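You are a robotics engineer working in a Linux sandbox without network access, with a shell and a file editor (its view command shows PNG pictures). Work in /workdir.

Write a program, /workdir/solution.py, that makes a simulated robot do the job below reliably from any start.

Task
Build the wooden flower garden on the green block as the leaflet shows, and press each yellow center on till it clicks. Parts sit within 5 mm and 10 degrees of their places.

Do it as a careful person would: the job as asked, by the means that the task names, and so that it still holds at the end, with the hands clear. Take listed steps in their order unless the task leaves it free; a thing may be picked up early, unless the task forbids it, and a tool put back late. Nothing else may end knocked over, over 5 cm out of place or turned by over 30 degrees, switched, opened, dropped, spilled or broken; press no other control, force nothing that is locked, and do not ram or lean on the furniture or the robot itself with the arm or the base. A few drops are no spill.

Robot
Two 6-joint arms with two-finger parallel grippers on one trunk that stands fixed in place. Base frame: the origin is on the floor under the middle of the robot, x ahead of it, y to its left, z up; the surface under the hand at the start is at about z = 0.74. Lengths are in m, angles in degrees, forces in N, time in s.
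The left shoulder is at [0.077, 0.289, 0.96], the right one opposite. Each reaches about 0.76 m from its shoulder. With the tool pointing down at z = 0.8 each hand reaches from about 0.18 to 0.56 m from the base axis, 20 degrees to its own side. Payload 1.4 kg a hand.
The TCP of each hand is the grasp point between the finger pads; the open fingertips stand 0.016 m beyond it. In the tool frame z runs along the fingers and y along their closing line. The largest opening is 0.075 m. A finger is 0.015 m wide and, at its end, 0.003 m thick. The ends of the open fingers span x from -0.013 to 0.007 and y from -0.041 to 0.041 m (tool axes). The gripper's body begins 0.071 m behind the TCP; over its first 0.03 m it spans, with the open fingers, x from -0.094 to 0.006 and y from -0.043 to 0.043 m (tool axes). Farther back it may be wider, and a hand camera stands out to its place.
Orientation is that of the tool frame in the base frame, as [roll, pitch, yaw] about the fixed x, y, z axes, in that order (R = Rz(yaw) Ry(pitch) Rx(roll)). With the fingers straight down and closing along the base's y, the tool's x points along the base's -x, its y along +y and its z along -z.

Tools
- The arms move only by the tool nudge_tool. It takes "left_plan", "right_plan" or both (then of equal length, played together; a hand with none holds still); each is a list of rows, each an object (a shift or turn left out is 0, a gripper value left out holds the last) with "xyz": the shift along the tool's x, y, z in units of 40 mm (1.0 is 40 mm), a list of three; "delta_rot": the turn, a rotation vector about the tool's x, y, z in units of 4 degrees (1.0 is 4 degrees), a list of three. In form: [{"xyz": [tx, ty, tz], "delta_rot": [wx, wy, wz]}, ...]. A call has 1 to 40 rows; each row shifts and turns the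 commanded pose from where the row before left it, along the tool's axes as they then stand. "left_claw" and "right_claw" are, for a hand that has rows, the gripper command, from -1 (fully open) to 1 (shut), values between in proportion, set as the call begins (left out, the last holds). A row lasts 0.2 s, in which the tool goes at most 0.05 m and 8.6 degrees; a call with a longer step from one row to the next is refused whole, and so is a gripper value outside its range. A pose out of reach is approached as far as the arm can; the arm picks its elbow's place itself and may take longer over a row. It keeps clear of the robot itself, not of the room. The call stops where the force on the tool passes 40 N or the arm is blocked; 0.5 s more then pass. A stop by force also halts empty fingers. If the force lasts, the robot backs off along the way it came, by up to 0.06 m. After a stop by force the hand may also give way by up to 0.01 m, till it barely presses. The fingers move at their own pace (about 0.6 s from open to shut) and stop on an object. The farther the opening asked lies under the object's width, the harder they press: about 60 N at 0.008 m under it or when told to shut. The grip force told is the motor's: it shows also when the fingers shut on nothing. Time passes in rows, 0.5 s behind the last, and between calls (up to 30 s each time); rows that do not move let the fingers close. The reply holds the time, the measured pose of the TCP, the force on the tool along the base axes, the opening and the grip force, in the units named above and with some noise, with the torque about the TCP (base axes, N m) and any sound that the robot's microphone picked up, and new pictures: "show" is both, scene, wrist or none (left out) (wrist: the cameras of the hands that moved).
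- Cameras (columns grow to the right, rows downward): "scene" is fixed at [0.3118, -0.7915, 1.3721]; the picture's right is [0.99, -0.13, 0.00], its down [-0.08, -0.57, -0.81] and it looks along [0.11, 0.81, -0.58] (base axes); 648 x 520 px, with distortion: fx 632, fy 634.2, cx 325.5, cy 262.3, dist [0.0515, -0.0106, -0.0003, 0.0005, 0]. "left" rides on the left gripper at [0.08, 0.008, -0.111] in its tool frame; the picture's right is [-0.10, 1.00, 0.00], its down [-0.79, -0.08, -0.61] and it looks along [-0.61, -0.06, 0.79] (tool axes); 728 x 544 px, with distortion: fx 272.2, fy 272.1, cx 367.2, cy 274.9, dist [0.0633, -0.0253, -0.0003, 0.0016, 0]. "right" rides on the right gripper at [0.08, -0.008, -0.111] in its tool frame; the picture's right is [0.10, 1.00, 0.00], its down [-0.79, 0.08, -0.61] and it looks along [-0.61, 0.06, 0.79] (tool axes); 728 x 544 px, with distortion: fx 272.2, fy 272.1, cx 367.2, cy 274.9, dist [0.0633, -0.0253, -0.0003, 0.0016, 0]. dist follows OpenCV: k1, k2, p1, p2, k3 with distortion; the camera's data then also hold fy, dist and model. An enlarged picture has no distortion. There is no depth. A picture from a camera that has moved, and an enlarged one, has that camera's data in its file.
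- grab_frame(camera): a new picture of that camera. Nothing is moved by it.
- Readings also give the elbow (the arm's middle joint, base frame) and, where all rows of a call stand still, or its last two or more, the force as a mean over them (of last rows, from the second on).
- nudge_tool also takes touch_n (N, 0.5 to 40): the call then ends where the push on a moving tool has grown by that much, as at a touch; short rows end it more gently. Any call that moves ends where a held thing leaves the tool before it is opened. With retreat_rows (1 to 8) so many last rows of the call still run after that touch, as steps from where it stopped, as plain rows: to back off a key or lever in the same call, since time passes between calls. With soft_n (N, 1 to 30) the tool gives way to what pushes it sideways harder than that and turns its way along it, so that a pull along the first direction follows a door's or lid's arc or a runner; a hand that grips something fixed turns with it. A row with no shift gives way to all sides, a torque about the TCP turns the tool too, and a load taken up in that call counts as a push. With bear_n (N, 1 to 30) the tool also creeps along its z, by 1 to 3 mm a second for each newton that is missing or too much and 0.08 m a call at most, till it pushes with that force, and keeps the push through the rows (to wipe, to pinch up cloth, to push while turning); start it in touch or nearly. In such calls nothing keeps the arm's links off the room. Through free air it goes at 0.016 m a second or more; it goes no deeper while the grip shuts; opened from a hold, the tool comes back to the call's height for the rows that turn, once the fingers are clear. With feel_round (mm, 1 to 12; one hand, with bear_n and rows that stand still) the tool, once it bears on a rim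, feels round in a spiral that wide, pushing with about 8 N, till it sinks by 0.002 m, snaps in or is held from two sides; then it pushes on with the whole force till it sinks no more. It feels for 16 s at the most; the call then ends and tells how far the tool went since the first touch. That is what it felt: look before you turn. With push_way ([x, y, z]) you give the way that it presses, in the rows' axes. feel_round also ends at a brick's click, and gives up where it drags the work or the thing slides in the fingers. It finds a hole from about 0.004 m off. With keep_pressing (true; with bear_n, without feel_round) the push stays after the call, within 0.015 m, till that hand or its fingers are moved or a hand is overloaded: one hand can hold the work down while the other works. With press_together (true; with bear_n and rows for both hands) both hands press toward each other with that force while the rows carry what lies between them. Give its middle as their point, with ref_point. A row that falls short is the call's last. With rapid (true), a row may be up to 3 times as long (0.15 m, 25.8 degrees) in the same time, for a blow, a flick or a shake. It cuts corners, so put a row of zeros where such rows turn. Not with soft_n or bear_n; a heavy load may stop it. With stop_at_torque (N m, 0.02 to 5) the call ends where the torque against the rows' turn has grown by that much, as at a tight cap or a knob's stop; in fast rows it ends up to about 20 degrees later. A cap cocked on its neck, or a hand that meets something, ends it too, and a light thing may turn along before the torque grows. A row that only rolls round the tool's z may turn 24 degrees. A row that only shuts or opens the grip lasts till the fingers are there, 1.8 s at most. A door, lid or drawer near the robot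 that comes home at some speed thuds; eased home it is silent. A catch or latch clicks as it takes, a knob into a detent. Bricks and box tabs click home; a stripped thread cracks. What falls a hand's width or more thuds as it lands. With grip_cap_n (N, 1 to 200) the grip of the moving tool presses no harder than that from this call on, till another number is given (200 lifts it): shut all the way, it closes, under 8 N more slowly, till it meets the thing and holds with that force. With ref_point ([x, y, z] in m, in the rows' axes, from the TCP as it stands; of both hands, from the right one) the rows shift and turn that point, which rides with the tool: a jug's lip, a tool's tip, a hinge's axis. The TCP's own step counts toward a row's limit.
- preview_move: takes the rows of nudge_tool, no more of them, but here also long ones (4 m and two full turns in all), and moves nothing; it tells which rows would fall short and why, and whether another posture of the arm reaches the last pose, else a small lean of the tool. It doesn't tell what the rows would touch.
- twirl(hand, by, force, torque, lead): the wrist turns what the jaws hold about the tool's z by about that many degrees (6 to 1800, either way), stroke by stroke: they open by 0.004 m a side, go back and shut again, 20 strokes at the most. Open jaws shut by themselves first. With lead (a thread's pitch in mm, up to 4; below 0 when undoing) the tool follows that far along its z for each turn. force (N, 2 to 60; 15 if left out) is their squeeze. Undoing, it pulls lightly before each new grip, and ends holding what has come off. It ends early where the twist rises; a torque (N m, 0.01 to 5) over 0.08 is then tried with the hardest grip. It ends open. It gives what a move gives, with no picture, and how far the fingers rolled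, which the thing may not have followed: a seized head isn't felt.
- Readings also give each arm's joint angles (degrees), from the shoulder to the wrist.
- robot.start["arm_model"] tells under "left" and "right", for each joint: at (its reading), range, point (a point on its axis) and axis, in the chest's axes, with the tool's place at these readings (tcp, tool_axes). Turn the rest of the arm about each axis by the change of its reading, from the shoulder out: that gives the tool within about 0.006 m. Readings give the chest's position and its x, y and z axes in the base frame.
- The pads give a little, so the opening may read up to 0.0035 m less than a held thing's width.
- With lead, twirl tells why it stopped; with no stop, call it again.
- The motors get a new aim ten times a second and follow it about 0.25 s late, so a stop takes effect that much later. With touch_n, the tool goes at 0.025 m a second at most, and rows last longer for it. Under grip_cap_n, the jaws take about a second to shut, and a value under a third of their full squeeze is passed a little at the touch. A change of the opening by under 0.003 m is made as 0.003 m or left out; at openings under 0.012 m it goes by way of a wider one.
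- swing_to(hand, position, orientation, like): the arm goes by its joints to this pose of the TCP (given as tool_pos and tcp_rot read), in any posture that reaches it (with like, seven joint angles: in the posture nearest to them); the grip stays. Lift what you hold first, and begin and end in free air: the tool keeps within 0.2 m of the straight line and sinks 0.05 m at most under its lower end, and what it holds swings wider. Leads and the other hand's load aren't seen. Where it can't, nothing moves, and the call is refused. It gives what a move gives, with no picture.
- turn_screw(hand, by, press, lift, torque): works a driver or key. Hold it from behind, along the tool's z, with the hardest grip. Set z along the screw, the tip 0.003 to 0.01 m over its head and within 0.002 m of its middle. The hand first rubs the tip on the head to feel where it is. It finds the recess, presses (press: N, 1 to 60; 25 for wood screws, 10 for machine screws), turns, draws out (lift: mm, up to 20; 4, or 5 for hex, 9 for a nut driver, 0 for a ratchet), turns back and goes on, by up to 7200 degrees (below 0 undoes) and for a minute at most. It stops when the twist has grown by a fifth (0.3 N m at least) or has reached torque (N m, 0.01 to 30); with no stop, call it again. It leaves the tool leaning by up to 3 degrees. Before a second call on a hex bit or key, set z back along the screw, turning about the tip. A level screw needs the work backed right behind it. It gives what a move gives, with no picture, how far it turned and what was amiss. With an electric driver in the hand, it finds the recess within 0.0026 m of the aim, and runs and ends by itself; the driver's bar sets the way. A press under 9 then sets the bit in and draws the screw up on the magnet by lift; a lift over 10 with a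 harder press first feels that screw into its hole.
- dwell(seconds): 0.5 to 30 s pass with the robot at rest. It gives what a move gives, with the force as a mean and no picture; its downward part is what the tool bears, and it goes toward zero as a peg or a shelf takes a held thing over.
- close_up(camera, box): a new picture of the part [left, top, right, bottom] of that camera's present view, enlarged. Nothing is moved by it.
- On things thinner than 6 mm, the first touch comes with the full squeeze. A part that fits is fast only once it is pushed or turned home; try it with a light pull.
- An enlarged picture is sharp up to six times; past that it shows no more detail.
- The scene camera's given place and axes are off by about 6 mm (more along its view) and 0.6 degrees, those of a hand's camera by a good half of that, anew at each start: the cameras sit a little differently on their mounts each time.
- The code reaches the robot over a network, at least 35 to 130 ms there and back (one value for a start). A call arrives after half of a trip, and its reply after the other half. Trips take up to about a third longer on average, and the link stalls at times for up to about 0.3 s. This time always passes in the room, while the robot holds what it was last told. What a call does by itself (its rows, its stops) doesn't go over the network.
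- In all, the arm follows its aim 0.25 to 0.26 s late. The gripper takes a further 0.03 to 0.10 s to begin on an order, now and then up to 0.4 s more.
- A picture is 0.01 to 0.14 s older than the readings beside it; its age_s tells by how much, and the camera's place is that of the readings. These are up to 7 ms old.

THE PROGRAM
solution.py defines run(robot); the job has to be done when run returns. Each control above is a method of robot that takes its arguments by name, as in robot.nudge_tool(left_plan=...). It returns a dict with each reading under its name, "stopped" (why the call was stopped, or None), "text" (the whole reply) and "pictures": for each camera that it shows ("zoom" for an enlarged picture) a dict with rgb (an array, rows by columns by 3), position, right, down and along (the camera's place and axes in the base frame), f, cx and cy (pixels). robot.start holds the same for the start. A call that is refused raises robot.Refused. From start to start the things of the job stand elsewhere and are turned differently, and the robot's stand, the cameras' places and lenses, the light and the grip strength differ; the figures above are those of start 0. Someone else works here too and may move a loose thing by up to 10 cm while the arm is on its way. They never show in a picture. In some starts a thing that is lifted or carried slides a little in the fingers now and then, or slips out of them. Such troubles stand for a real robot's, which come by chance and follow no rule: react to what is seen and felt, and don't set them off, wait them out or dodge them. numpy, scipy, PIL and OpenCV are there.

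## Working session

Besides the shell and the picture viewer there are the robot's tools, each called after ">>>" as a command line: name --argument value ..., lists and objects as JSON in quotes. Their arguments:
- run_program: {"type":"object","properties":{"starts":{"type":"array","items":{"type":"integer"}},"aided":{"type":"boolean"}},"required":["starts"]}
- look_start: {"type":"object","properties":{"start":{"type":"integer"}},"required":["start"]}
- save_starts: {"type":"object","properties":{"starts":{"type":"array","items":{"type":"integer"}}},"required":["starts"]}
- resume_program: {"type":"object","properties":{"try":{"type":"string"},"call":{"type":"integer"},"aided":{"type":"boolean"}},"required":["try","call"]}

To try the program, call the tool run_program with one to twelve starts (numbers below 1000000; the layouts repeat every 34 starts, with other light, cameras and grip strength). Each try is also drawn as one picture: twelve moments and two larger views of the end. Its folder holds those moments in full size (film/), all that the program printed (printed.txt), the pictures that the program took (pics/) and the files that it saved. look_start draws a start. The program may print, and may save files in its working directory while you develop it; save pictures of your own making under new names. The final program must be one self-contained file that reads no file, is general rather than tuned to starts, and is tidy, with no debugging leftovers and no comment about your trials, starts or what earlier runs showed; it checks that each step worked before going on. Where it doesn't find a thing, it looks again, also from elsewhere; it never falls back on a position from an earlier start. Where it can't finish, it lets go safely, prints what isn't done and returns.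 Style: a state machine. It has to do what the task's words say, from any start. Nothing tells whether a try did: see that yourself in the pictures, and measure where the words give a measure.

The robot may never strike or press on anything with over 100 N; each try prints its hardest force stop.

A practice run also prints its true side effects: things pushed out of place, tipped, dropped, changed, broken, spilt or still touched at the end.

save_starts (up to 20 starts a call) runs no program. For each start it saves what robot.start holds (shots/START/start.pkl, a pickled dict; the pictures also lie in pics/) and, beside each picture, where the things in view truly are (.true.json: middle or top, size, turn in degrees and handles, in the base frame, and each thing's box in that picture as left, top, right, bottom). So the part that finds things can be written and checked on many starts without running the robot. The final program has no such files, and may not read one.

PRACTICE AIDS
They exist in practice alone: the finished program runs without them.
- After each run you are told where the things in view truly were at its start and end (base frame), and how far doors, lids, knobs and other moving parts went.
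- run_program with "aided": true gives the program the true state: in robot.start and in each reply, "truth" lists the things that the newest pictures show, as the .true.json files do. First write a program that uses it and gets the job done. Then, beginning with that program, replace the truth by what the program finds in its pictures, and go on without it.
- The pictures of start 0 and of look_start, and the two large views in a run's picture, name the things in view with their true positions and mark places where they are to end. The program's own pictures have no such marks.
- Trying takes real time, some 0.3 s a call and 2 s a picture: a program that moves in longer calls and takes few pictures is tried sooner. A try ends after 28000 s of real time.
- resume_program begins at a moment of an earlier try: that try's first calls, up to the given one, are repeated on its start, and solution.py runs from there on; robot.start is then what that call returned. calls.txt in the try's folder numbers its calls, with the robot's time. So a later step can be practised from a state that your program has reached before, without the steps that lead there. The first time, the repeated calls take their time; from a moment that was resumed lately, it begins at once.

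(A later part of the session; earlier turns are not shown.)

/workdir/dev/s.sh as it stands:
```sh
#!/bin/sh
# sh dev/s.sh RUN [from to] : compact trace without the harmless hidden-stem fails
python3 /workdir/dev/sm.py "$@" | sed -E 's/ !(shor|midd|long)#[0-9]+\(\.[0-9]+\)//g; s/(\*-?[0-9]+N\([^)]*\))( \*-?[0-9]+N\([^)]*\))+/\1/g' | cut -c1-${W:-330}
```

>>> run_program --starts '[1,3,4,8,10,11,25,30]' --aided true

```text
start 1: the program ran to its end; ended at 265 s after 92 calls; force stops 0; side effects: none; picture: runs/022_start1/film.png
truly, at the start (base frame, m): lawn block middle [0.247, -0.252, 0.753], turned -100.0 degrees; short stem middle [0.252, -0.463, 0.797], turned -177.0 degrees; leaf pair middle [0.247, 0.077, 0.744], turned 99.0 degrees; pink blossom middle [0.421, -0.214, 0.744], turned 60.0 degrees; long stem middle [0.302, -0.461, 0.83], turned -177.0 degrees; leaf pair middle [0.357, -0.045, 0.744], turned 151.0 degrees; purple blossom middle [0.325, 0.063, 0.744], turned 17.0 degrees; middling stem middle [0.202, -0.466, 0.812], turned -177.0 degrees; leaf pair middle [0.191, -0.544, 0.744], turned 122.0 degrees; red blossom middle [0.236, -0.066, 0.744], turned -81.0 degrees; picket fence middle [0.225, -0.421, 0.776], turned -177.0 degrees; wooden toadstool middle [0.365, -0.446, 0.766], turned 102.0 degrees; flower center middle [0.356, -0.215, 0.748], turned -159.0 degrees; flower center middle [0.29, 0.003, 0.748], turned -141.0 degrees; flower center middle [0.436, -0.301, 0.748], turned 150.0 degrees; stem block middle [0.226, -0.443, 0.752], turned -177.0 degrees
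truly, at the end (base frame, m): lawn block middle [0.247, -0.252, 0.753], turned -100.0 degrees; short stem middle [0.252, -0.463, 0.797], turned -177.0 degrees; leaf pair middle [0.247, 0.077, 0.744], turned 99.0 degrees; pink blossom middle [0.421, -0.214, 0.744], turned 60.0 degrees; long stem middle [0.302, -0.461, 0.83], turned -177.0 degrees; leaf pair middle [0.357, -0.045, 0.744], turned 151.0 degrees; purple blossom middle [0.325, 0.063, 0.744], turned 17.0 degrees; middling stem middle [0.202, -0.466, 0.812], turned -177.0 degrees; leaf pair middle [0.191, -0.544, 0.744], turned 122.0 degrees; red blossom middle [0.236, -0.066, 0.744], turned -81.0 degrees; picket fence middle [0.212, -0.176, 0.796], turned -101.0 degrees; wooden toadstool middle [0.365, -0.446, 0.766], turned 102.0 degrees; flower center middle [0.356, -0.215, 0.748], turned -159.0 degrees; flower center middle [0.29, 0.003, 0.748], turned -141.0 degrees; flower center middle [0.436, -0.301, 0.748], turned 150.0 degrees; stem block middle [0.226, -0.443, 0.752], turned -177.0 degrees
not done: fence None
not done: toadstool None
not done: long stem None
not done: middling stem None
not done: short stem None
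not done: leaf None
not done: leaf None
not done: leaf None
not done: pink blossom None
not done: red blossom None
not done: purple blossom None
not done: center None
not done: center None
not done: center None

start 3: the program ran to its end; ended at 797 s after 451 calls; force stops 0; side effects: none; picture: runs/022_start3/film.png
truly, at the start (base frame, m): lawn block middle [0.312, -0.093, 0.753], turned -98.0 degrees; short stem middle [0.312, -0.33, 0.797], turned -158.0 degrees; leaf pair middle [0.512, -0.047, 0.744], turned -93.0 degrees; pink blossom middle [0.228, 0.137, 0.744], turned -73.0 degrees; long stem middle [0.358, -0.311, 0.83], turned -158.0 degrees; leaf pair middle [0.488, 0.241, 0.744], turned -80.0 degrees; purple blossom middle [0.488, 0.085, 0.744], turned -69.0 degrees; middling stem middle [0.269, -0.345, 0.813], turned -162.0 degrees; leaf pair middle [0.436, -0.278, 0.744], turned -178.0 degrees; red blossom middle [0.54, -0.153, 0.744], turned 0.0 degrees; picket fence middle [0.272, -0.298, 0.776], turned -158.0 degrees; wooden toadstool middle [0.467, -0.368, 0.766], turned -122.0 degrees; flower center middle [0.348, 0.121, 0.748], turned 106.0 degrees; flower center middle [0.456, -0.034, 0.748], turned -92.0 degrees; flower center middle [0.435, -0.199, 0.748], turned -65.0 degrees; stem block middle [0.281, -0.318, 0.752], turned -158.0 degrees
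truly, at the end (base frame, m): lawn block middle [0.312, -0.093, 0.753], turned -98.0 degrees; short stem middle [0.35, -0.022, 0.799], turned -110.0 degrees; leaf pair middle [0.35, -0.022, 0.795], turned -97.0 degrees; pink blossom middle [0.351, -0.022, 0.837], turned 23.0 degrees; long stem middle [0.342, -0.1, 0.832], turned -112.0 degrees; leaf pair middle [0.343, -0.102, 0.86], turned -96.0 degrees; purple blossom middle [0.344, -0.104, 0.902], turned -97.0 degrees; middling stem middle [0.33, -0.171, 0.814], turned -159.0 degrees; leaf pair middle [0.329, -0.171, 0.825], turned 82.0 degrees; red blossom middle [0.329, -0.171, 0.867], turned -38.0 degrees; picket fence middle [0.282, -0.053, 0.778], turned -98.0 degrees; wooden toadstool middle [0.271, -0.164, 0.774], turned -155.0 degrees; flower center middle [0.35, -0.022, 0.851], turned 113.0 degrees; flower center middle [0.345, -0.104, 0.916], turned -146.0 degrees; flower center middle [0.33, -0.171, 0.881], turned -119.0 degrees; worn pad middle [0.25, 0.345, 0.744], turned 180.0 degrees

start 4: the program ran to its end; ended at 744 s after 422 calls; force stops 0; side effects: none; picture: runs/022_start4/film.png
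truly, at the start (base frame, m): lawn block middle [0.32, -0.136, 0.753], turned -90.0 degrees; short stem middle [0.375, -0.384, 0.797], turned 178.0 degrees; leaf pair middle [0.267, 0.08, 0.744], turned -69.0 degrees; pink blossom middle [0.334, 0.176, 0.744], turned 169.0 degrees; long stem middle [0.425, -0.386, 0.83], turned 178.0 degrees; leaf pair middle [0.249, 0.181, 0.744], turned 177.0 degrees; purple blossom middle [0.367, 0.079, 0.744], turned 148.0 degrees; middling stem middle [0.325, -0.382, 0.812], turned 178.0 degrees; leaf pair middle [0.492, -0.132, 0.744], turned 174.0 degrees; red blossom middle [0.468, -0.062, 0.744], turned -48.0 degrees; picket fence middle [0.351, -0.339, 0.776], turned 178.0 degrees; wooden toadstool middle [0.442, -0.231, 0.766], turned -104.0 degrees; flower center middle [0.189, -0.004, 0.748], turned -30.0 degrees; flower center middle [0.228, -0.117, 0.748], turned 141.0 degrees; flower center middle [0.525, 0.073, 0.748], turned 74.0 degrees; worn pad middle [0.25, 0.295, 0.744], turned 180.0 degrees
truly, at the end (base frame, m): lawn block middle [0.32, -0.136, 0.753], turned -90.0 degrees; short stem middle [0.349, -0.062, 0.799], turned -150.0 degrees; leaf pair middle [0.347, -0.211, 0.825], turned -91.0 degrees; pink blossom middle [0.349, -0.061, 0.837], turned 150.0 degrees; long stem middle [0.351, -0.134, 0.832], turned -135.0 degrees; leaf pair middle [0.352, -0.132, 0.86], turned 90.0 degrees; purple blossom middle [0.353, -0.131, 0.902], turned -150.0 degrees; middling stem middle [0.348, -0.211, 0.814], turned -150.0 degrees; leaf pair middle [0.349, -0.061, 0.795], turned 90.0 degrees; red blossom middle [0.348, -0.211, 0.867], turned -90.0 degrees; picket fence middle [0.285, -0.101, 0.778], turned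 -90.0 degrees; wooden toadstool middle [0.289, -0.212, 0.774], turned -86.0 degrees; flower center middle [0.189, -0.004, 0.748], turned -30.0 degrees; flower center middle [0.347, -0.211, 0.881], turned 72.0 degrees; flower center middle [0.349, -0.062, 0.851], turned 9.0 degrees; new pad middle [0.27, 0.39, 0.744], turned 180.0 degrees
not done: center None

start 8: the program ran to its end; ended at 1030 s after 602 calls; force stops 0; side effects: none; picture: runs/022_start8/film.png
truly, at the start (base frame, m): lawn block middle [0.395, -0.106, 0.753], turned -97.0 degrees; short stem middle [0.444, -0.439, 0.797], turned 179.0 degrees; leaf pair middle [0.442, 0.178, 0.744], turned 135.0 degrees; pink blossom middle [0.481, 0.076, 0.744], turned -99.0 degrees; long stem middle [0.494, -0.439, 0.83], turned 179.0 degrees; leaf pair middle [0.635, 0.047, 0.744], turned 38.0 degrees; purple blossom middle [0.543, -0.012, 0.744], turned -157.0 degrees; middling stem middle [0.394, -0.438, 0.812], turned 179.0 degrees; leaf pair middle [0.63, -0.016, 0.744], turned -165.0 degrees; red blossom middle [0.532, -0.105, 0.744], turned 137.0 degrees; picket fence middle [0.42, -0.395, 0.776], turned 179.0 degrees; wooden toadstool middle [0.568, -0.257, 0.766], turned -159.0 degrees; flower center middle [0.316, 0.068, 0.748], turned -123.0 degrees; flower center middle [0.355, 0.233, 0.748], turned 34.0 degrees; flower center middle [0.559, 0.182, 0.748], turned -174.0 degrees; stem block middle [0.419, -0.417, 0.752], turned 179.0 degrees
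truly, at the end (base frame, m): lawn block middle [0.395, -0.106, 0.753], turned -97.0 degrees; short stem middle [0.432, -0.036, 0.799], turned -129.0 degrees; leaf pair middle [0.432, -0.036, 0.795], turned 83.0 degrees; pink blossom middle [0.432, -0.036, 0.837], turned -157.0 degrees; long stem middle [0.423, -0.11, 0.832], turned -144.0 degrees; leaf pair middle [0.423, -0.11, 0.86], turned -98.0 degrees; purple blossom middle [0.423, -0.11, 0.902], turned -157.0 degrees; middling stem middle [0.413, -0.184, 0.814], turned -157.0 degrees; leaf pair middle [0.414, -0.184, 0.825], turned -99.0 degrees; red blossom middle [0.414, -0.184, 0.867], turned -97.0 degrees; picket fence middle [0.365, -0.066, 0.778], turned -97.0 degrees; wooden toadstool middle [0.355, -0.177, 0.774], turned -102.0 degrees; flower center middle [0.432, -0.036, 0.851], turned -112.0 degrees; flower center middle [0.414, -0.184, 0.881], turned -8.0 degrees; flower center middle [0.511, 0.197, 0.749], turned -20.0 degrees; new pad middle [0.37, 0.39, 0.744], turned 180.0 degrees
not done: center None

start 10: the program ran to its end; ended at 814 s after 442 calls; force stops 0; side effects: none; picture: runs/022_start10/film.png
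truly, at the start (base frame, m): lawn block middle [0.388, -0.031, 0.753], turned -104.0 degrees; short stem middle [0.497, -0.303, 0.797], turned -154.0 degrees; leaf pair middle [0.342, 0.181, 0.744], turned 83.0 degrees; pink blossom middle [0.521, 0.292, 0.744], turned 30.0 degrees; long stem middle [0.542, -0.282, 0.83], turned -154.0 degrees; leaf pair middle [0.297, 0.331, 0.744], turned -92.0 degrees; purple blossom middle [0.603, 0.168, 0.744], turned -52.0 degrees; middling stem middle [0.452, -0.325, 0.812], turned -154.0 degrees; leaf pair middle [0.507, -0.049, 0.744], turned 117.0 degrees; red blossom middle [0.635, 0.038, 0.744], turned 101.0 degrees; picket fence middle [0.456, -0.274, 0.776], turned -154.0 degrees; wooden toadstool middle [0.509, 0.041, 0.766], turned -75.0 degrees; flower center middle [0.52, -0.182, 0.748], turned 162.0 degrees; flower center middle [0.523, 0.171, 0.748], turned -8.0 degrees; flower center middle [0.421, 0.245, 0.748], turned -71.0 degrees; worn pad middle [0.35, 0.395, 0.744], turned 180.0 degrees
truly, at the end (base frame, m): lawn block middle [0.388, -0.031, 0.753], turned -104.0 degrees; short stem middle [0.433, 0.035, 0.799], turned -100.0 degrees; leaf pair middle [0.432, 0.035, 0.795], turned 77.0 degrees; pink blossom middle [0.433, 0.035, 0.837], turned -44.0 degrees; long stem middle [0.415, -0.038, 0.832], turned -130.0 degrees; leaf pair middle [0.415, -0.038, 0.86], turned -104.0 degrees; purple blossom middle [0.414, -0.038, 0.902], turned -44.0 degrees; middling stem middle [0.395, -0.112, 0.815], turned -148.0 degrees; leaf pair middle [0.394, -0.112, 0.826], turned 75.0 degrees; red blossom middle [0.393, -0.113, 0.867], turned 74.0 degrees; picket fence middle [0.362, 0.012, 0.778], turned -103.0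 degrees; wooden toadstool middle [0.339, -0.097, 0.774], turned -76.0 degrees; flower center middle [0.392, -0.114, 0.881], turned 90.0 degrees; flower center middle [0.415, -0.038, 0.916], turned -44.0 degrees; flower center middle [0.433, 0.035, 0.851], turned -91.0 degrees; worn pad middle [0.35, 0.395, 0.744], turned 180.0 degrees

start 11: the program ran to its end; ended at 853 s after 482 calls; force stops 0; side effects: none; picture: runs/022_start11/film.png
truly, at the start (base frame, m): lawn block middle [0.303, -0.12, 0.753], turned -87.0 degrees; short stem middle [0.382, -0.38, 0.797], turned -163.0 degrees; leaf pair middle [0.3, 0.046, 0.744], turned 54.0 degrees; pink blossom middle [0.578, 0.083, 0.744], turned 106.0 degrees; long stem middle [0.43, -0.365, 0.83], turned -163.0 degrees; leaf pair middle [0.514, -0.123, 0.744], turned 21.0 degrees; purple blossom middle [0.479, 0.097, 0.744], turned 175.0 degrees; middling stem middle [0.334, -0.394, 0.812], turned -163.0 degrees; leaf pair middle [0.323, -0.496, 0.744], turned -44.0 degrees; red blossom middle [0.427, -0.204, 0.744], turned -86.0 degrees; picket fence middle [0.346, -0.345, 0.776], turned -163.0 degrees; wooden toadstool middle [0.528, -0.282, 0.766], turned 73.0 degrees; flower center middle [0.455, -0.09, 0.748], turned 156.0 degrees; flower center middle [0.211, 0.119, 0.748], turned -166.0 degrees; flower center middle [0.198, -0.215, 0.748], turned 26.0 degrees; stem block middle [0.352, -0.366, 0.752], turned -163.0 degrees
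truly, at the end (base frame, m): lawn block middle [0.303, -0.12, 0.753], turned -87.0 degrees; short stem middle [0.326, -0.044, 0.799], turned -101.0 degrees; leaf pair middle [0.332, -0.118, 0.86], turned 94.0 degrees; pink blossom middle [0.327, -0.044, 0.837], turned 34.0 degrees; long stem middle [0.331, -0.118, 0.832], turned -116.0 degrees; leaf pair middle [0.334, -0.193, 0.825], turned -87.0 degrees; purple blossom middle [0.331, -0.119, 0.902], turned 153.0 degrees; middling stem middle [0.335, -0.193, 0.814], turned -146.0 degrees; leaf pair middle [0.326, -0.043, 0.795], turned -87.0 degrees; red blossom middle [0.334, -0.193, 0.867], turned -87.0 degrees; picket fence middle [0.266, -0.086, 0.778], turned -87.0 degrees; wooden toadstool middle [0.276, -0.198, 0.774], turned 24.0 degrees; flower center middle [0.326, -0.043, 0.851], turned 125.0 degrees; flower center middle [0.335, -0.193, 0.881], turned 123.0 degrees; flower center middle [0.331, -0.118, 0.916], turned -146.0 degrees; new pad middle [0.27, 0.39, 0.744], turned 180.0 degrees

start 25: the program ran to its end; ended at 1424 s after 943 calls; force stops 0; side effects: none; picture: runs/022_start25/film.png
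truly, at the start (base frame, m): lawn block middle [0.248, -0.202, 0.753], turned -88.0 degrees; short stem middle [0.281, -0.463, 0.797], turned 160.0 degrees; leaf pair middle [0.186, 0.162, 0.744], turned 101.0 degrees; pink blossom middle [0.269, 0.075, 0.744], turned 166.0 degrees; long stem middle [0.328, -0.48, 0.83], turned 160.0 degrees; leaf pair middle [0.405, -0.145, 0.744], turned 126.0 degrees; purple blossom middle [0.389, 0.05, 0.744], turned 158.0 degrees; middling stem middle [0.234, -0.446, 0.812], turned 160.0 degrees; leaf pair middle [0.445, -0.273, 0.744], turned -179.0 degrees; red blossom middle [0.415, -0.372, 0.744], turned 179.0 degrees; picket fence middle [0.272, -0.413, 0.776], turned 160.0 degrees; wooden toadstool middle [0.428, -0.466, 0.766], turned 176.0 degrees; flower center middle [0.475, -0.125, 0.748], turned -122.0 degrees; flower center middle [0.382, -0.044, 0.748], turned 79.0 degrees; flower center middle [0.487, -0.034, 0.748], turned 122.0 degrees; new pad middle [0.22, 0.34, 0.744], turned 180.0 degrees
truly, at the end (base frame, m): lawn block middle [0.248, -0.202, 0.753], turned -88.0 degrees; short stem middle [0.274, -0.127, 0.799], turned -118.0 degrees; leaf pair middle [0.276, -0.201, 0.86], turned 91.0 degrees; pink blossom middle [0.274, -0.127, 0.837], turned 151.0 degrees; long stem middle [0.276, -0.201, 0.832], turned -122.0 degrees; leaf pair middle [0.274, -0.127, 0.795], turned 91.0 degrees; purple blossom middle [0.276, -0.201, 0.902], turned 90.0 degrees; middling stem middle [0.278, -0.276, 0.814], turned -163.0 degrees; leaf pair middle [0.278, -0.276, 0.825], turned 91.0 degrees; red blossom middle [0.278, -0.276, 0.867], turned -148.0 degrees; picket fence middle [0.212, -0.168, 0.778], turned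 -88.0 degrees; wooden toadstool middle [0.219, -0.279, 0.774], turned -51.0 degrees; flower center middle [0.278, -0.276, 0.881], turned -168.0 degrees; flower center middle [0.274, -0.127, 0.851], turned 61.0 degrees; flower center middle [0.276, -0.201, 0.916], turned 26.0 degrees; stem block middle [0.265, -0.433, 0.752], turned 161.0 degrees

start 30: the program ran to its end; ended at 773 s after 447 calls; force stops 0; side effects: none; picture: runs/022_start30/film.png
truly, at the start (base frame, m): lawn block middle [0.307, -0.077, 0.753], turned -95.0 degrees; short stem middle [0.379, -0.329, 0.797], turned -177.0 degrees; leaf pair middle [0.274, 0.253, 0.744], turned 155.0 degrees; pink blossom middle [0.438, 0.218, 0.744], turned -80.0 degrees; long stem middle [0.429, -0.327, 0.83], turned -177.0 degrees; leaf pair middle [0.518, 0.175, 0.744], turned -114.0 degrees; purple blossom middle [0.488, -0.028, 0.744], turned -147.0 degrees; middling stem middle [0.329, -0.331, 0.812], turned -177.0 degrees; leaf pair middle [0.521, -0.176, 0.744], turned 171.0 degrees; red blossom middle [0.5, 0.065, 0.744], turned -53.0 degrees; picket fence middle [0.352, -0.286, 0.776], turned -177.0 degrees; wooden toadstool middle [0.424, -0.128, 0.766], turned -40.0 degrees; flower center middle [0.288, 0.078, 0.748], turned 8.0 degrees; flower center middle [0.449, 0.281, 0.748], turned 162.0 degrees; flower center middle [0.185, 0.046, 0.748], turned 106.0 degrees; stem block middle [0.353, -0.308, 0.752], turned -177.0 degrees
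truly, at the end (base frame, m): lawn block middle [0.307, -0.077, 0.753], turned -95.0 degrees; short stem middle [0.341, -0.005, 0.799], turned -125.0 degrees; leaf pair middle [0.34, -0.075, 0.86], turned 90.0 degrees; pink blossom middle [0.341, -0.005, 0.837], turned 25.0 degrees; long stem middle [0.338, -0.076, 0.832], turned -128.0 degrees; leaf pair middle [0.329, -0.154, 0.825], turned -97.0 degrees; purple blossom middle [0.342, -0.073, 0.902], turned -155.0 degrees; middling stem middle [0.329, -0.154, 0.814], turned -171.0 degrees; leaf pair middle [0.341, -0.005, 0.795], turned 85.0 degrees; red blossom middle [0.329, -0.154, 0.867], turned -96.0 degrees; picket fence middle [0.274, -0.039, 0.778], turned -95.0 degrees; wooden toadstool middle [0.27, -0.15, 0.774], turned -40.0 degrees; flower center middle [0.341, -0.005, 0.851], turned -10.0 degrees; flower center middle [0.329, -0.154, 0.881], turned 101.0 degrees; flower center middle [0.185, 0.046, 0.748], turned 106.0 degrees; worn pad middle [0.25, 0.395, 0.744], turned -180.0 degrees
not done: center None
```

```bash
cd /workdir; for s in 1 4 8 30; do echo "=== $s"; W=420 sh dev/s.sh 022_start$s; done
```

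```text
=== 1

@10 fence R -8 x19 c4.3: S@20 S@22 S@24 S@26 S@28 S@30 S@32 S@34 S@36 S@38 <PUT_AWAY @39> <LET_GO @39> <SEARCH @42> <SEARCH @59> <SEARCH @75> <FINISH @91 t262>
=== 4

@10 fence R 8 x17 c1.8: S@20 (0.4,0.9 t0)>1 {-0/0}
@35 toadstool R 0 x0 c1.4: S@42 (0.1,1.2 t0)>-0 {0/-0}
@57 long stem R 15 x-3 c0.4: S@66 (0.8,-1.7 t0)>18X S@87 (1.4,-0.6 t0)>17X S@106 (0.5,1.5 t0)>-1 {3/0}
@131 middling stem R 8 x-1 c0.3: S@140 (0.7,-1.5 t0)>-0 {0/-0}
@157 short stem R 8 x-1 c0.3: S@166 (0.2,-0.2 t0)>0 {0/0}
@177 leaf R 15 c2.9: S@184 (0.4,0.1 t0)>-0 {0/0 0/-1}
@205 leaf R 0 x0 c1.5: S@212 (1.9,0.1 t0)>-1 {0/1 -0/-0}
@239 leaf R 15 c2.0: S@246 (0.9,-0.3 t3)>-0 {3/0 -0/-1}
@272 pink blossom R 22 c1.3: S@279 (1.1,-0.7 t0)>0 {0/0 1/-1 0/0}
@294 red blossom R 15 c1.1: S@301 (0.1,-0.4 t0)>0 {0/0 1/-2 -0/0}
@314 purple blossom R 15 c1.0: S@325 (0.7,0.2 t3)>-0 {2/0 1/-1 0/0}
@340 center L 29 x-5 c2.3: S@348 (-0.2,-0.2 t0)>9X S@358 (0.4,1.2 t0)>2 *21N(-2,-2) {1/-0 -0/1 -0/0 0/1}
@383 center R 0 x0 c3.1: S@391 (0.1,0.1 t0)>4 *20N(-0,1) {0/0 0/-1 -0/1 1/2}
@412 center R -8 x1 c4.9: <SEARCH @413>
@415 center R -8 x1 c4.6: <SEARCH @416>
@418 center R -8 x1 c4.5: <SEARCH @419> <FINISH @421 t742>
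=== 8

@10 fence R 8 x-1 c1.6: S@22 (-0.2,0.5 t0)>1 {-0/1}
@35 toadstool R 15 x-3 c1.3: S@44 (-0.4,-0.6 t0)>18X S@63 (-0.5,0.1 t0)>0 {0/-0}
@79 long stem R 15 x-3 c0.5: S@90 (1.2,-0.7 t0)>17X S@117 (1.2,0.5 t0)>0 {0/0}
@134 middling stem R 15 x-3 c0.3: S@143 (0.9,-1.1 t0)>17X S@174 (0.3,1.4 t0)>1 {1/1}
@189 short stem R 8 x-1 c0.3: S@198 (-0.5,-0.8 t0)>0 {0/0}
@215 leaf L 22 c1.9: !leaf#220(.00) <RECOVER @220 the leaf is no longer there>
@222 leaf R 22 c1.8: S@236 (-0.1,0.2 t0)>-0 {1/0 1/-1}
@267 leaf R 41 x10 c5.8: S@274 (-0.0,1.2 t0)>1 {0/-0 -1/0}
@297 leaf L 41 c5.9: <RECOVER @307 the fingers missed the leaf>
@310 leaf R 41 x-24 c7.5 RELAY: <SET_DOWN @322> !leaf#323(.25)
@328 leaf R 15 c1.3:
@330 leaf L -8 x-16 c5.8 RELAY: <SET_DOWN @342>
@348 leaf R 15 c1.1: S@358 (0.6,1.5 t0)>0 {0/0 0/-0}
@387 pink blossom L 22 c1.3: S@395 (0.3,1.7 t0)>0 {0/0 -1/-1 -0/0}
@418 red blossom R 15 c2.7: S@426 (1.4,-0.7 t0)>-0 {0/0 1/-1 0/0}
@443 purple blossom L 35 c3.3: S@457 !lawn#457(.00) (-2.2,1.5 t0)>18X S@475 (0.5,0.2 t0)>18X S@487 (-0.6,1.2 t0)>2 {0/0 -1/-1 -0/0}
@504 center R 8 x-1 c1.4: S@512 (1.7,-0.2 t0)>5 *13N(2,-1) {0/0 -1/1 -0/1 0/2}
@537 center R 35 x-6 c3.4: S@544 (1.1,0.9 t0)>3 *16N(-1,-2) {0/0 -1/-1 -0/0 0/1}
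@566 center L 35 x-6 c2.9: <@578: thud stopped > <RECOVER @578 the center has slipped out of the fingers> <SEARCH @581>
@585 center L 35 x-6 c2.9: !cent#588(.26) <RECOVER @588 the center cannot be made out> <SEARCH @590>
@593 center L 35 x-6 c3.3: !cent#596(.34) <RECOVER @596 the center cannot be made out> <SEARCH @598> <FINISH @601 t1028>
=== 30

@10 fence R 8 x17 c1.8: S@20 (1.6,0.6 t0)>0 {0/0}
@33 toadstool R 8 x-1 c1.3: S@40 (-0.1,-0.1 t0)>-0 {0/-1}
@51 long stem R 15 x-3 c0.4: S@60 (0.9,-1.4 t0)>18X S@77 (1.7,-1.4 t0)>-1 {3/-0}
@90 middling stem R 8 x-1 c0.3: S@99 (0.5,-1.8 t0)>-0 {1/0}
@116 short stem R 8 x-1 c0.3: S@125 (1.0,1.2 t0)>-0 {0/-0}
@140 leaf R 15 c3.7: S@147 (0.3,0.3 t0)>0 {0/0 -0/-1}
@166 leaf R 29 c3.0: !leaf#174(.00) <RECOVER @174 the leaf is no longer there>
@176 leaf L 29 c3.5: S@184 (-2.0,-1.5 t0)>2 {0/-0 -0/-0}
@207 leaf L 15 c2.8: S@214 (-0.2,0.1 t2)>-0 {2/-0 -0/-1}
@234 pink blossom L 8 c1.6: S@241 (-1.2,0.6 t0)>-0 {0/1 1/-0 -0/1}
@258 red blossom L 29 c1.6: S@265 (-0.5,1.3 t0)>0 {0/0 -0/-0 0/0}
@282 purple blossom R 29 c1.9: S@290 (0.7,-0.6 t3)>18X S@302 (1.2,-0.5 t0)>18X S@314 (0.7,0.3 t3)>0 {3/1 6/-1 -0/0}
@333 center R 8 x-1 c1.6: S@340 (-0.2,0.1 t0)>2 *15N(-1,1) {0/-0 0/0 -0/0 1/1}
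@357 center L 29 x-5 c2.8: S@365 (-0.4,-0.1 t0)>9X S@373 (-1.4,0.1 t0)>9X S@391 (-0.0,0.8 t1)>8X S@407 (-1.6,0.7 t0)>2 *15N(-1,-3) {0/-0 -1/1 -1/0 0/1}
@434 center R -8 x1 c8.1: <RECOVER @435 there is no free way>
@436 center R -8 x1 c10.5: <SEARCH @437>
@439 center R -17 x3 c9.4: <RECOVER @439 there is no free way>
@439 center R -17 x3 c11.9: <RECOVER @439 there is no free way>
@439 center R -17 x3 c15.2: <RECOVER @439 there is no free way>
@439 center L 0 x0 c16.7: <SEARCH @441>
@444 center L 0 x0 c16.0: <FINISH @446 t769>
```

```bash
cd /workdir && for s in 3 10 11 25; do echo "=== $s"; W=420 sh dev/s.sh 022_start$s; done; sed -n '/^APPROACH/,$p' runs/022_start1/trace.txt | head -40
```

```text
=== 3

@10 fence R 8 x17 c2.6: S@20 (0.0,0.2 t0)>0 {-0/0}
@31 toadstool R 0 x0 c1.5: S@38 (0.4,-0.5 t0)>-0 {1/-1}
@51 long stem R 15 x-3 c0.4: S@60 (0.8,-1.2 t0)>-0 {1/0}
@75 middling stem R 8 x-1 c0.8: S@84 (-0.3,-0.9 t0)>0 {0/1}
@101 short stem R 8 x-1 c0.6: S@110 (0.2,0.6 t0)>0 {0/0}
@123 leaf R 22 c2.5: S@136 (0.6,0.9 t0)>-0 {0/0 0/-1}
@157 leaf R 8 c2.3: S@164 (-0.3,0.8 t0)>-0 {0/0 -0/-1}
@185 leaf L 29 c2.2: S@193 (-2.6,0.6 t0)>3 {0/0 0/-1}
@212 pink blossom L -8 x0 c2.8: S@219 (-0.5,0.2 t0)>0 {0/2 0/0 -0/0}
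@232 red blossom R 15 c1.5: S@242 (-0.0,-0.9 t0)>18X S@252 (0.6,-1.2 t0)>0 {0/0 2/-2 -0/0}
@267 purple blossom L 29 c1.7: S@277 (-0.4,-0.1 t0)>18X S@287 (-0.3,-0.5 t0)>19X S@307 (-2.1,0.2 t0)>0 {2/0 1/-0 -0/0}
@322 center R 15 x-3 c1.2: S@330 (0.9,-0.7 t0)>9X S@346 (0.2,0.5 t0)>2 *20N(-0,-1) {0/0 3/-0 0/0 1/1}
@367 center R 8 x-1 c1.7: S@374 (0.5,0.1 t0)>10X S@382 (1.6,0.7 t1)>3 *20N(-2,2) {0/-0 -0/-0 -0/0 1/2}
@409 center R 15 x-3 c1.8: S@418 (1.0,-0.9 t3)>3 *12N(-1,-2) {3/0 2/0 1/0 0/2} I@438 {3/0 2/0 1/0 0/2} I@440 {0/-0 1/-1 -0/0 0/1} I@442 !leaf#444(.00) {? ? 0/0 0/1} I@444 {0/-0 1/-1 1/0 0/0} I@446 {0/-0} I@448 {0/0} <FINISH @450 t791>
=== 10

@10 fence R 8 x17 c1.3: S@20 (0.3,2.0 t0)>1 {0/0}
@37 toadstool L 15 x-3 c1.5: S@45 (-0.5,1.2 t0)>-0 {0/-0}
@64 long stem R 15 x-3 c0.6: S@74 (0.3,1.9 t0)>-0 {0/0}
@89 middling stem R 15 x-3 c0.3: S@98 (1.2,-1.3 t0)>16X S@121 (1.4,-0.9 t0)>-1 {0/1}
@136 short stem R 15 x-3 c0.4: S@149 (-1.2,2.1 t0)>-1 {0/0}
@164 leaf L 15 c1.5: S@172 (-0.4,-1.8 t0)>0 {0/0 0/-1}
@192 leaf R 22 x13 c3.0:
@194 leaf R 22 c1.9: S@201 (1.0,-0.4 t0)>-1 {0/0 -0/-1}
@220 leaf L -17 x20 c6.1: S@228 (-1.8,0.5 t0)>0 {0/-0 -0/0}
@250 pink blossom L 22 c1.3: S@257 (-1.0,0.2 t1)>0 {0/0 -0/-2 -0/0}
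@274 red blossom L 41 c4.5: S@281 (-0.2,0.1 t0)>18X S@291 (-1.5,1.4 t0)>0 {0/-0 -0/-1 0/-0}
@308 purple blossom L 29 c1.5: S@315 (-0.9,0.5 t0)>0 {0/0 -0/-1 0/0}
@330 center L 15 x-3 c1.2: S@337 (-0.6,0.5 t0)>3 *15N(0,-1) {0/-0 0/-1 -0/0 0/1}
@358 center R 8 x-1 c1.6: S@370 (0.1,0.5 t0)>9X S@378 (0.7,1.6 t0)>2 *22N(7,-8) {2/0 -1/-1 -2/1 1/2}
@399 center L 29 x-5 c2.2: S@407 (0.5,-1.3 t0)>4 *11N(0,-0) {0/0 -0/-1 0/1 0/1} I@427 {0/0 2/0 -0/0 0/2} I@430 {3/0 0/0 -2/1 0/2} I@432 !leaf#434(.00) {? ? -0/0 0/1} I@434 {0/-0 1/-1 -0/0 0/0} I@437 {0/-1} I@439 {0/0} <FINISH @441 t808>
=== 11

@10 fence R 8 x17 c1.9: S@20 (-0.5,-1.0 t0)>0 {0/0}
@35 toadstool R 0 x0 c2.0: S@42 (0.4,-0.0 t0)>-0 {0/-1}
@53 long stem R 15 x-3 c0.4: S@62 (1.6,-1.8 t0)>18X S@81 (1.3,-1.0 t0)>17X S@102 (1.6,-1.3 t0)>17X S@121 (0.9,-1.6 t0)>17X S@142 (1.3,-0.8 t0)>-1 {0/1}
@157 middling stem R 8 x-1 c0.3: S@166 (0.9,-1.3 t0)>0 {0/-0}
@184 short stem R 8 x-1 c0.2: S@193 (-0.1,-0.2 t0)>0 {1/0}
@207 leaf R 15 c1.8: S@214 (0.9,-0.4 t1)>-1 {0/0 -0/-1}
@237 leaf R 8 c1.9: S@246 (0.9,-0.6 t0)>-1 {0/1 -0/-1}
@265 leaf R 15 x14 c2.4: S@272 (2.0,0.1 t0)>-0 {0/1 0/0}
@302 pink blossom L 29 c1.9: S@314 (-0.1,-0.7 t0)>0 {0/0 -1/-1 0/0}
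@329 red blossom R 15 c2.5: S@337 (1.0,0.4 t0)>0 {0/1 2/-1 -0/0}
@350 purple blossom L 29 c1.7: S@360 (-1.5,-0.3 t0)>0 {0/0 -1/-0 0/0}
@377 center R 8 x-1 c1.6: S@385 (-0.1,1.0 t0)>4 *12N(-0,-1) {0/0 -0/1 0/0 0/2}
@405 center R -8 x1 c4.0: !cent#409(.41) S@412 (0.9,1.2 t0)>3 *18N(-1,-3) !leaf#436(.86) {? ? -0/0 0/2} I@436 {0/0 0/1 -1/0 0/1}
@438 center R -17 x3 c9.1: <RECOVER @438 there is no free way>
@440 center R -17 x3 c12.1: <RECOVER @440 there is no free way>
@442 center R -8 x1 c14.7: <RECOVER @443 the hand ran into something>
@445 center R -17 x3 c17.6: S@453 (-0.4,-0.1 t0)>3 *12N(1,0) {1/0 -0/-0 -0/1 1/2} I@469 {0/0 0/1 -0/0 0/2} I@471 {0/-0 0/-0 -1/0 0/2} I@473 !leaf#475(.00) {? ? 0/0 1/1} I@475 {0/-0 -1/-1 0/0 0/0} I@477 {0/0} I@479 {0/0} <FINISH @481 t847>
=== 25

@10 fence R 8 x17 c4.0: S@20 (-0.4,-0.2 t0)>1 {0/0}
@31 toadstool R -17 x3 c3.3: S@38 (0.2,-0.7 t0)>1 {0/1}
@57 long stem R 8 x-1 c0.6: S@66 (0.8,-1.1 t0)>1 {2/1}
@85 middling stem R 0 x0 c0.8: S@94 (1.9,-0.0 t0)>18X S@119 (0.3,-1.8 t0)>0 {1/0}
@138 short stem R 0 x0 c0.4: S@147 (0.6,0.5 t0)>1 {0/-0}
@164 leaf R 0 x0 c1.9: S@171 (0.0,-1.0 t0)>-0 {0/1 -0/-0}
@190 leaf R 0 x0 c2.2: S@197 (0.4,-1.2 t0)>-1 {0/0 -0/-0}
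@218 leaf L -26 x0 c9.8 RELAY: <SET_DOWN @228>
@234 leaf R 8 c1.2: S@242 (0.8,-1.2 t2)>58X S@264 (1.0,-0.8 t3)>-1 {0/0 0/-0}
@293 pink blossom R 8 c0.7: S@300 (0.7,0.1 t0)>18X S@320 S@322 (0.2,0.3 t0)>0 {0/1 1/-0 0/1}
@335 red blossom R 8 c1.6: S@342 (-1.0,0.2 t0)>0 {0/0 -1/-1 -0/0}
@359 purple blossom R 8 c0.7: S@370 (1.6,-0.9 t0)>0 {0/0 -0/0 -0/0}
@391 center R 8 x-1 c1.1: S@398 (0.1,-1.0 t0)>8X S@412 (0.9,-0.1 t0)>2 *16N(0,-2) {0/0 -0/1 -0/0 0/2}
@441 center R 8 x-1 c2.0: S@452 (1.1,-2.0 t0)>2 *6N(-0,-2) {1/0 -0/0 -0/0 0/2}
@475 center R 8 x-1 c2.4: S@486 (0.8,-2.3 t0)>8X S@508 (1.3,-0.8 t3)>8X S@530 (1.7,-2.5 t3)>8X S@552 (-0.5,-1.4 t4)>8X S@574 (-0.0,-1.9 t3)>8X S@596 (1.6,-1.9 t4)>8X S@618 (0.3,-1.9 t4)>8X S@640 (0.7,-2.0 t4)>8X S@662 (1.1,-1.4 t3)>8X S@684 (0.3,-1.3 t0)>8X <PUT_AWAY @705> <SET_DOWN @706>
@712 center R 8 x-1 c3.0: S@721 (-1.0,-1.9 t4)>8X S@743 (-0.9,-3.3 t2)>8X S@765 (1.1,-1.6 t4)>8X S@787 (1.0,-1.2 t4)>9X S@809 (0.6,-1.4 t4)>8X S@831 (0.0,-1.9 t3)>8X S@853 (0.3,-1.6 t4)>8X S@875 (2.6,-0.5 t3)>8X S@897 (0.6,-1.0 t0)>3 *13N(0,-3) {0/0 -1/0 -2/0 0/1} I@927 {0/-0 -0/-0 -2/0 0/1} I@929 {0/-0 -1/-1 -0/0 0/1} I@931 {1/-0 -2/-1 -0/0 0/0} I@933 {1/-2} I@935 !lawn#936(.30) {?} I@936 !lawn#938(.04) {?} I@938 !l
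APPROACH @10 t48 fence right lean -8 x19 cost 4.3
    #12 fit lawn f272 sup 0.97 n246 d[0.9 -0.2 -0.3 -0.0 -0.1 0.1] s[0.19 0.06 0.28 0.16 0.08 0.05]
    #12 fit fence f272 sup 0.93 n223 d[0.1 0.1 0.2 0.3 0.1 0.1] s[0.31 0.39 0.40 0.45 0.31 0.18]
    #13 fit fence f669 sup 0.97 n194 d[0.1 0.0 0.3 -0.2 0.2 -0.1] s[0.26 0.20 0.24 0.27 0.26 0.10]
GRIP @13 t60
    @14 t62 off [233.1 -416.1 840.3] F [-0.1 -0.5 0.7] op 23.9 sq 0  
    @15 t64 off [232.5 -415.4 803.8] F [0.2 -0.2 1.3] op 23.9 sq 0  
    #15 fit fence f272 sup 0.84 n157 d[0.1 -0.4 0.0 0.0 -0.1 -0.0] s[0.25 0.24 0.26 0.27 0.25 0.16]
    @16 t66 off [232.4 -415.7 803.7] F [-0.3 -1.1 1.2] op 5.3 sq 50  
    @17 t68 off [204.3 44.3 -0.6] F [-1.3 0.7 0.4] op 5.3 sq 50  
    @18 t70 off [204.3 43.9 15.8] F [0.4 0.6 -1.7] op 5.3 sq 50  
    @19 t71 off [204.2 42.9 42.5] F [0.3 0.3 -0.3] op 5.3 sq 50  
CARRY @19 t71
SIGHT @20 t76
    #20 fit lawn f272 sup 1.00 n185 d[0.6 -0.4 0.4 0.0 0.0 0.1] s[0.18 0.07 0.24 0.14 0.11 0.06]
    #21 fit fence f691 sup 0.99 n121 d[0.3 -0.3 0.6 -0.2 -0.5 0.2] s[0.38 0.09 0.23 0.12 0.38 0.10]
    #21 fit fence f691 sup 0.99 n121 d[0.5 -0.3 0.6 -0.2 -0.7 0.1] s[0.40 0.09 0.23 0.12 0.40 0.11]
    #21 fit lawn f691 sup 1.00 n341 d[0.0 0.1 0.1 -0.1 0.1 0.1] s[0.11 0.05 0.20 0.11 0.11 0.05]
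CARRY @21 t76
SIGHT @22 t78
    #22 fit lawn f272 sup 1.00 n185 d[0.5 -0.6 0.1 -0.1 -0.0 -0.1] s[0.14 0.07 0.21 0.12 0.10 0.06]
    #22 fit fence f272 sup 0.98 n122 d[-0.2 -0.1 0.1 -0.0 0.1 0.0] s[0.33 0.13 0.24 0.15 0.35 0.13]
    #22 fit fence f272 sup 0.98 n122 d[-0.3 -0.4 0.3 -0.4 0.3 0.0] s[0.51 0.27 0.35 0.32 0.54 0.25]
    #23 fit fence f689 sup 1.00 n123 d[0.2 0.0 0.0 0.0 -0.2 -0.0] s[0.29 0.08 0.19 0.10 0.29 0.09]
    #23 fit fence f689 sup 0.99 n122 d[0.4 0.0 0.0 0.0 -0.4 -0.0] s[0.39 0.09 0.23 0.13 0.40 0.11]
    #23 fit lawn f689 sup 1.00 n327 d[-0.1 0.1 0.0 -0.1 0.0 0.0] s[0.10 0.05 0.19 0.10 0.10 0.05]
CARRY @23 t78
SIGHT @24 t79
    #24 fit lawn f272 sup 1.00 n178 d[0.5 -0.6 0.1 -0.1 -0.0 -0.1] s[0.15 0.07 0.21 0.12 0.09 0.06]
    #24 fit fence f272 sup 0.98 n121 d[-0.1 -0.0 0.1 -0.0 0.1 0.0] s[0.29 0.12 0.22 0.14 0.31 0.12]
    #24 fit fence f272 sup 0.99 n120 d[-0.4 -0.5 0.1 -0.5 0.4 -0.1] s[0.50 0.28 0.35 0.33 0.54 0.26]
    #25 fit fence f689 sup 0.99 n118 d[0.1 0.0 0.0 0.0 -0.1 -0.0] s[0.29 0.08 0.19 0.10 0.28 0.09]
    #25 fit fence f689 sup 0.98 n116 d[0.5 0.1 -0.0 0.0 -0.5 -0.0] s[0.42 0.10 0.25 0.13 0.42 0.11]
    #25 fit lawn f689 sup 1.00 n359 d[-0.1 0.1 -0.0 -0.0 0.1 -0.0] s[0.10 0.05 0.17 0.10 0.09 0.05]
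CARRY @25 t79
SIGHT @26 t81
    #26 fit lawn f272 sup 1.00 n188 d[-0.0 -0.2 0.1 -0.0 0.0 0.0] s[0.12 0.07 0.20 0.11 0.09 0.06]
    #26 fit fence f272 sup 0.98 n122 d[-0.1 -0.1 0.1 -0.0 0.1 0.0] s[0.29 0.12 0.22 0.14 0.30 0.12]
    #26 fit fence f272 sup 0.99 n123 d[-0.3 -0.4 0.1 -0.3 0.3 0.1] s[0.51 0.27 0.36 0.33 0.55 0.26]
    #27 fit fence f689 sup 0.98 n120 d[0.1 0.1 -0.1 0.0 -0.1 0.0] s[0.28 0.08 0.19 0.10 0.28 0.09]
```

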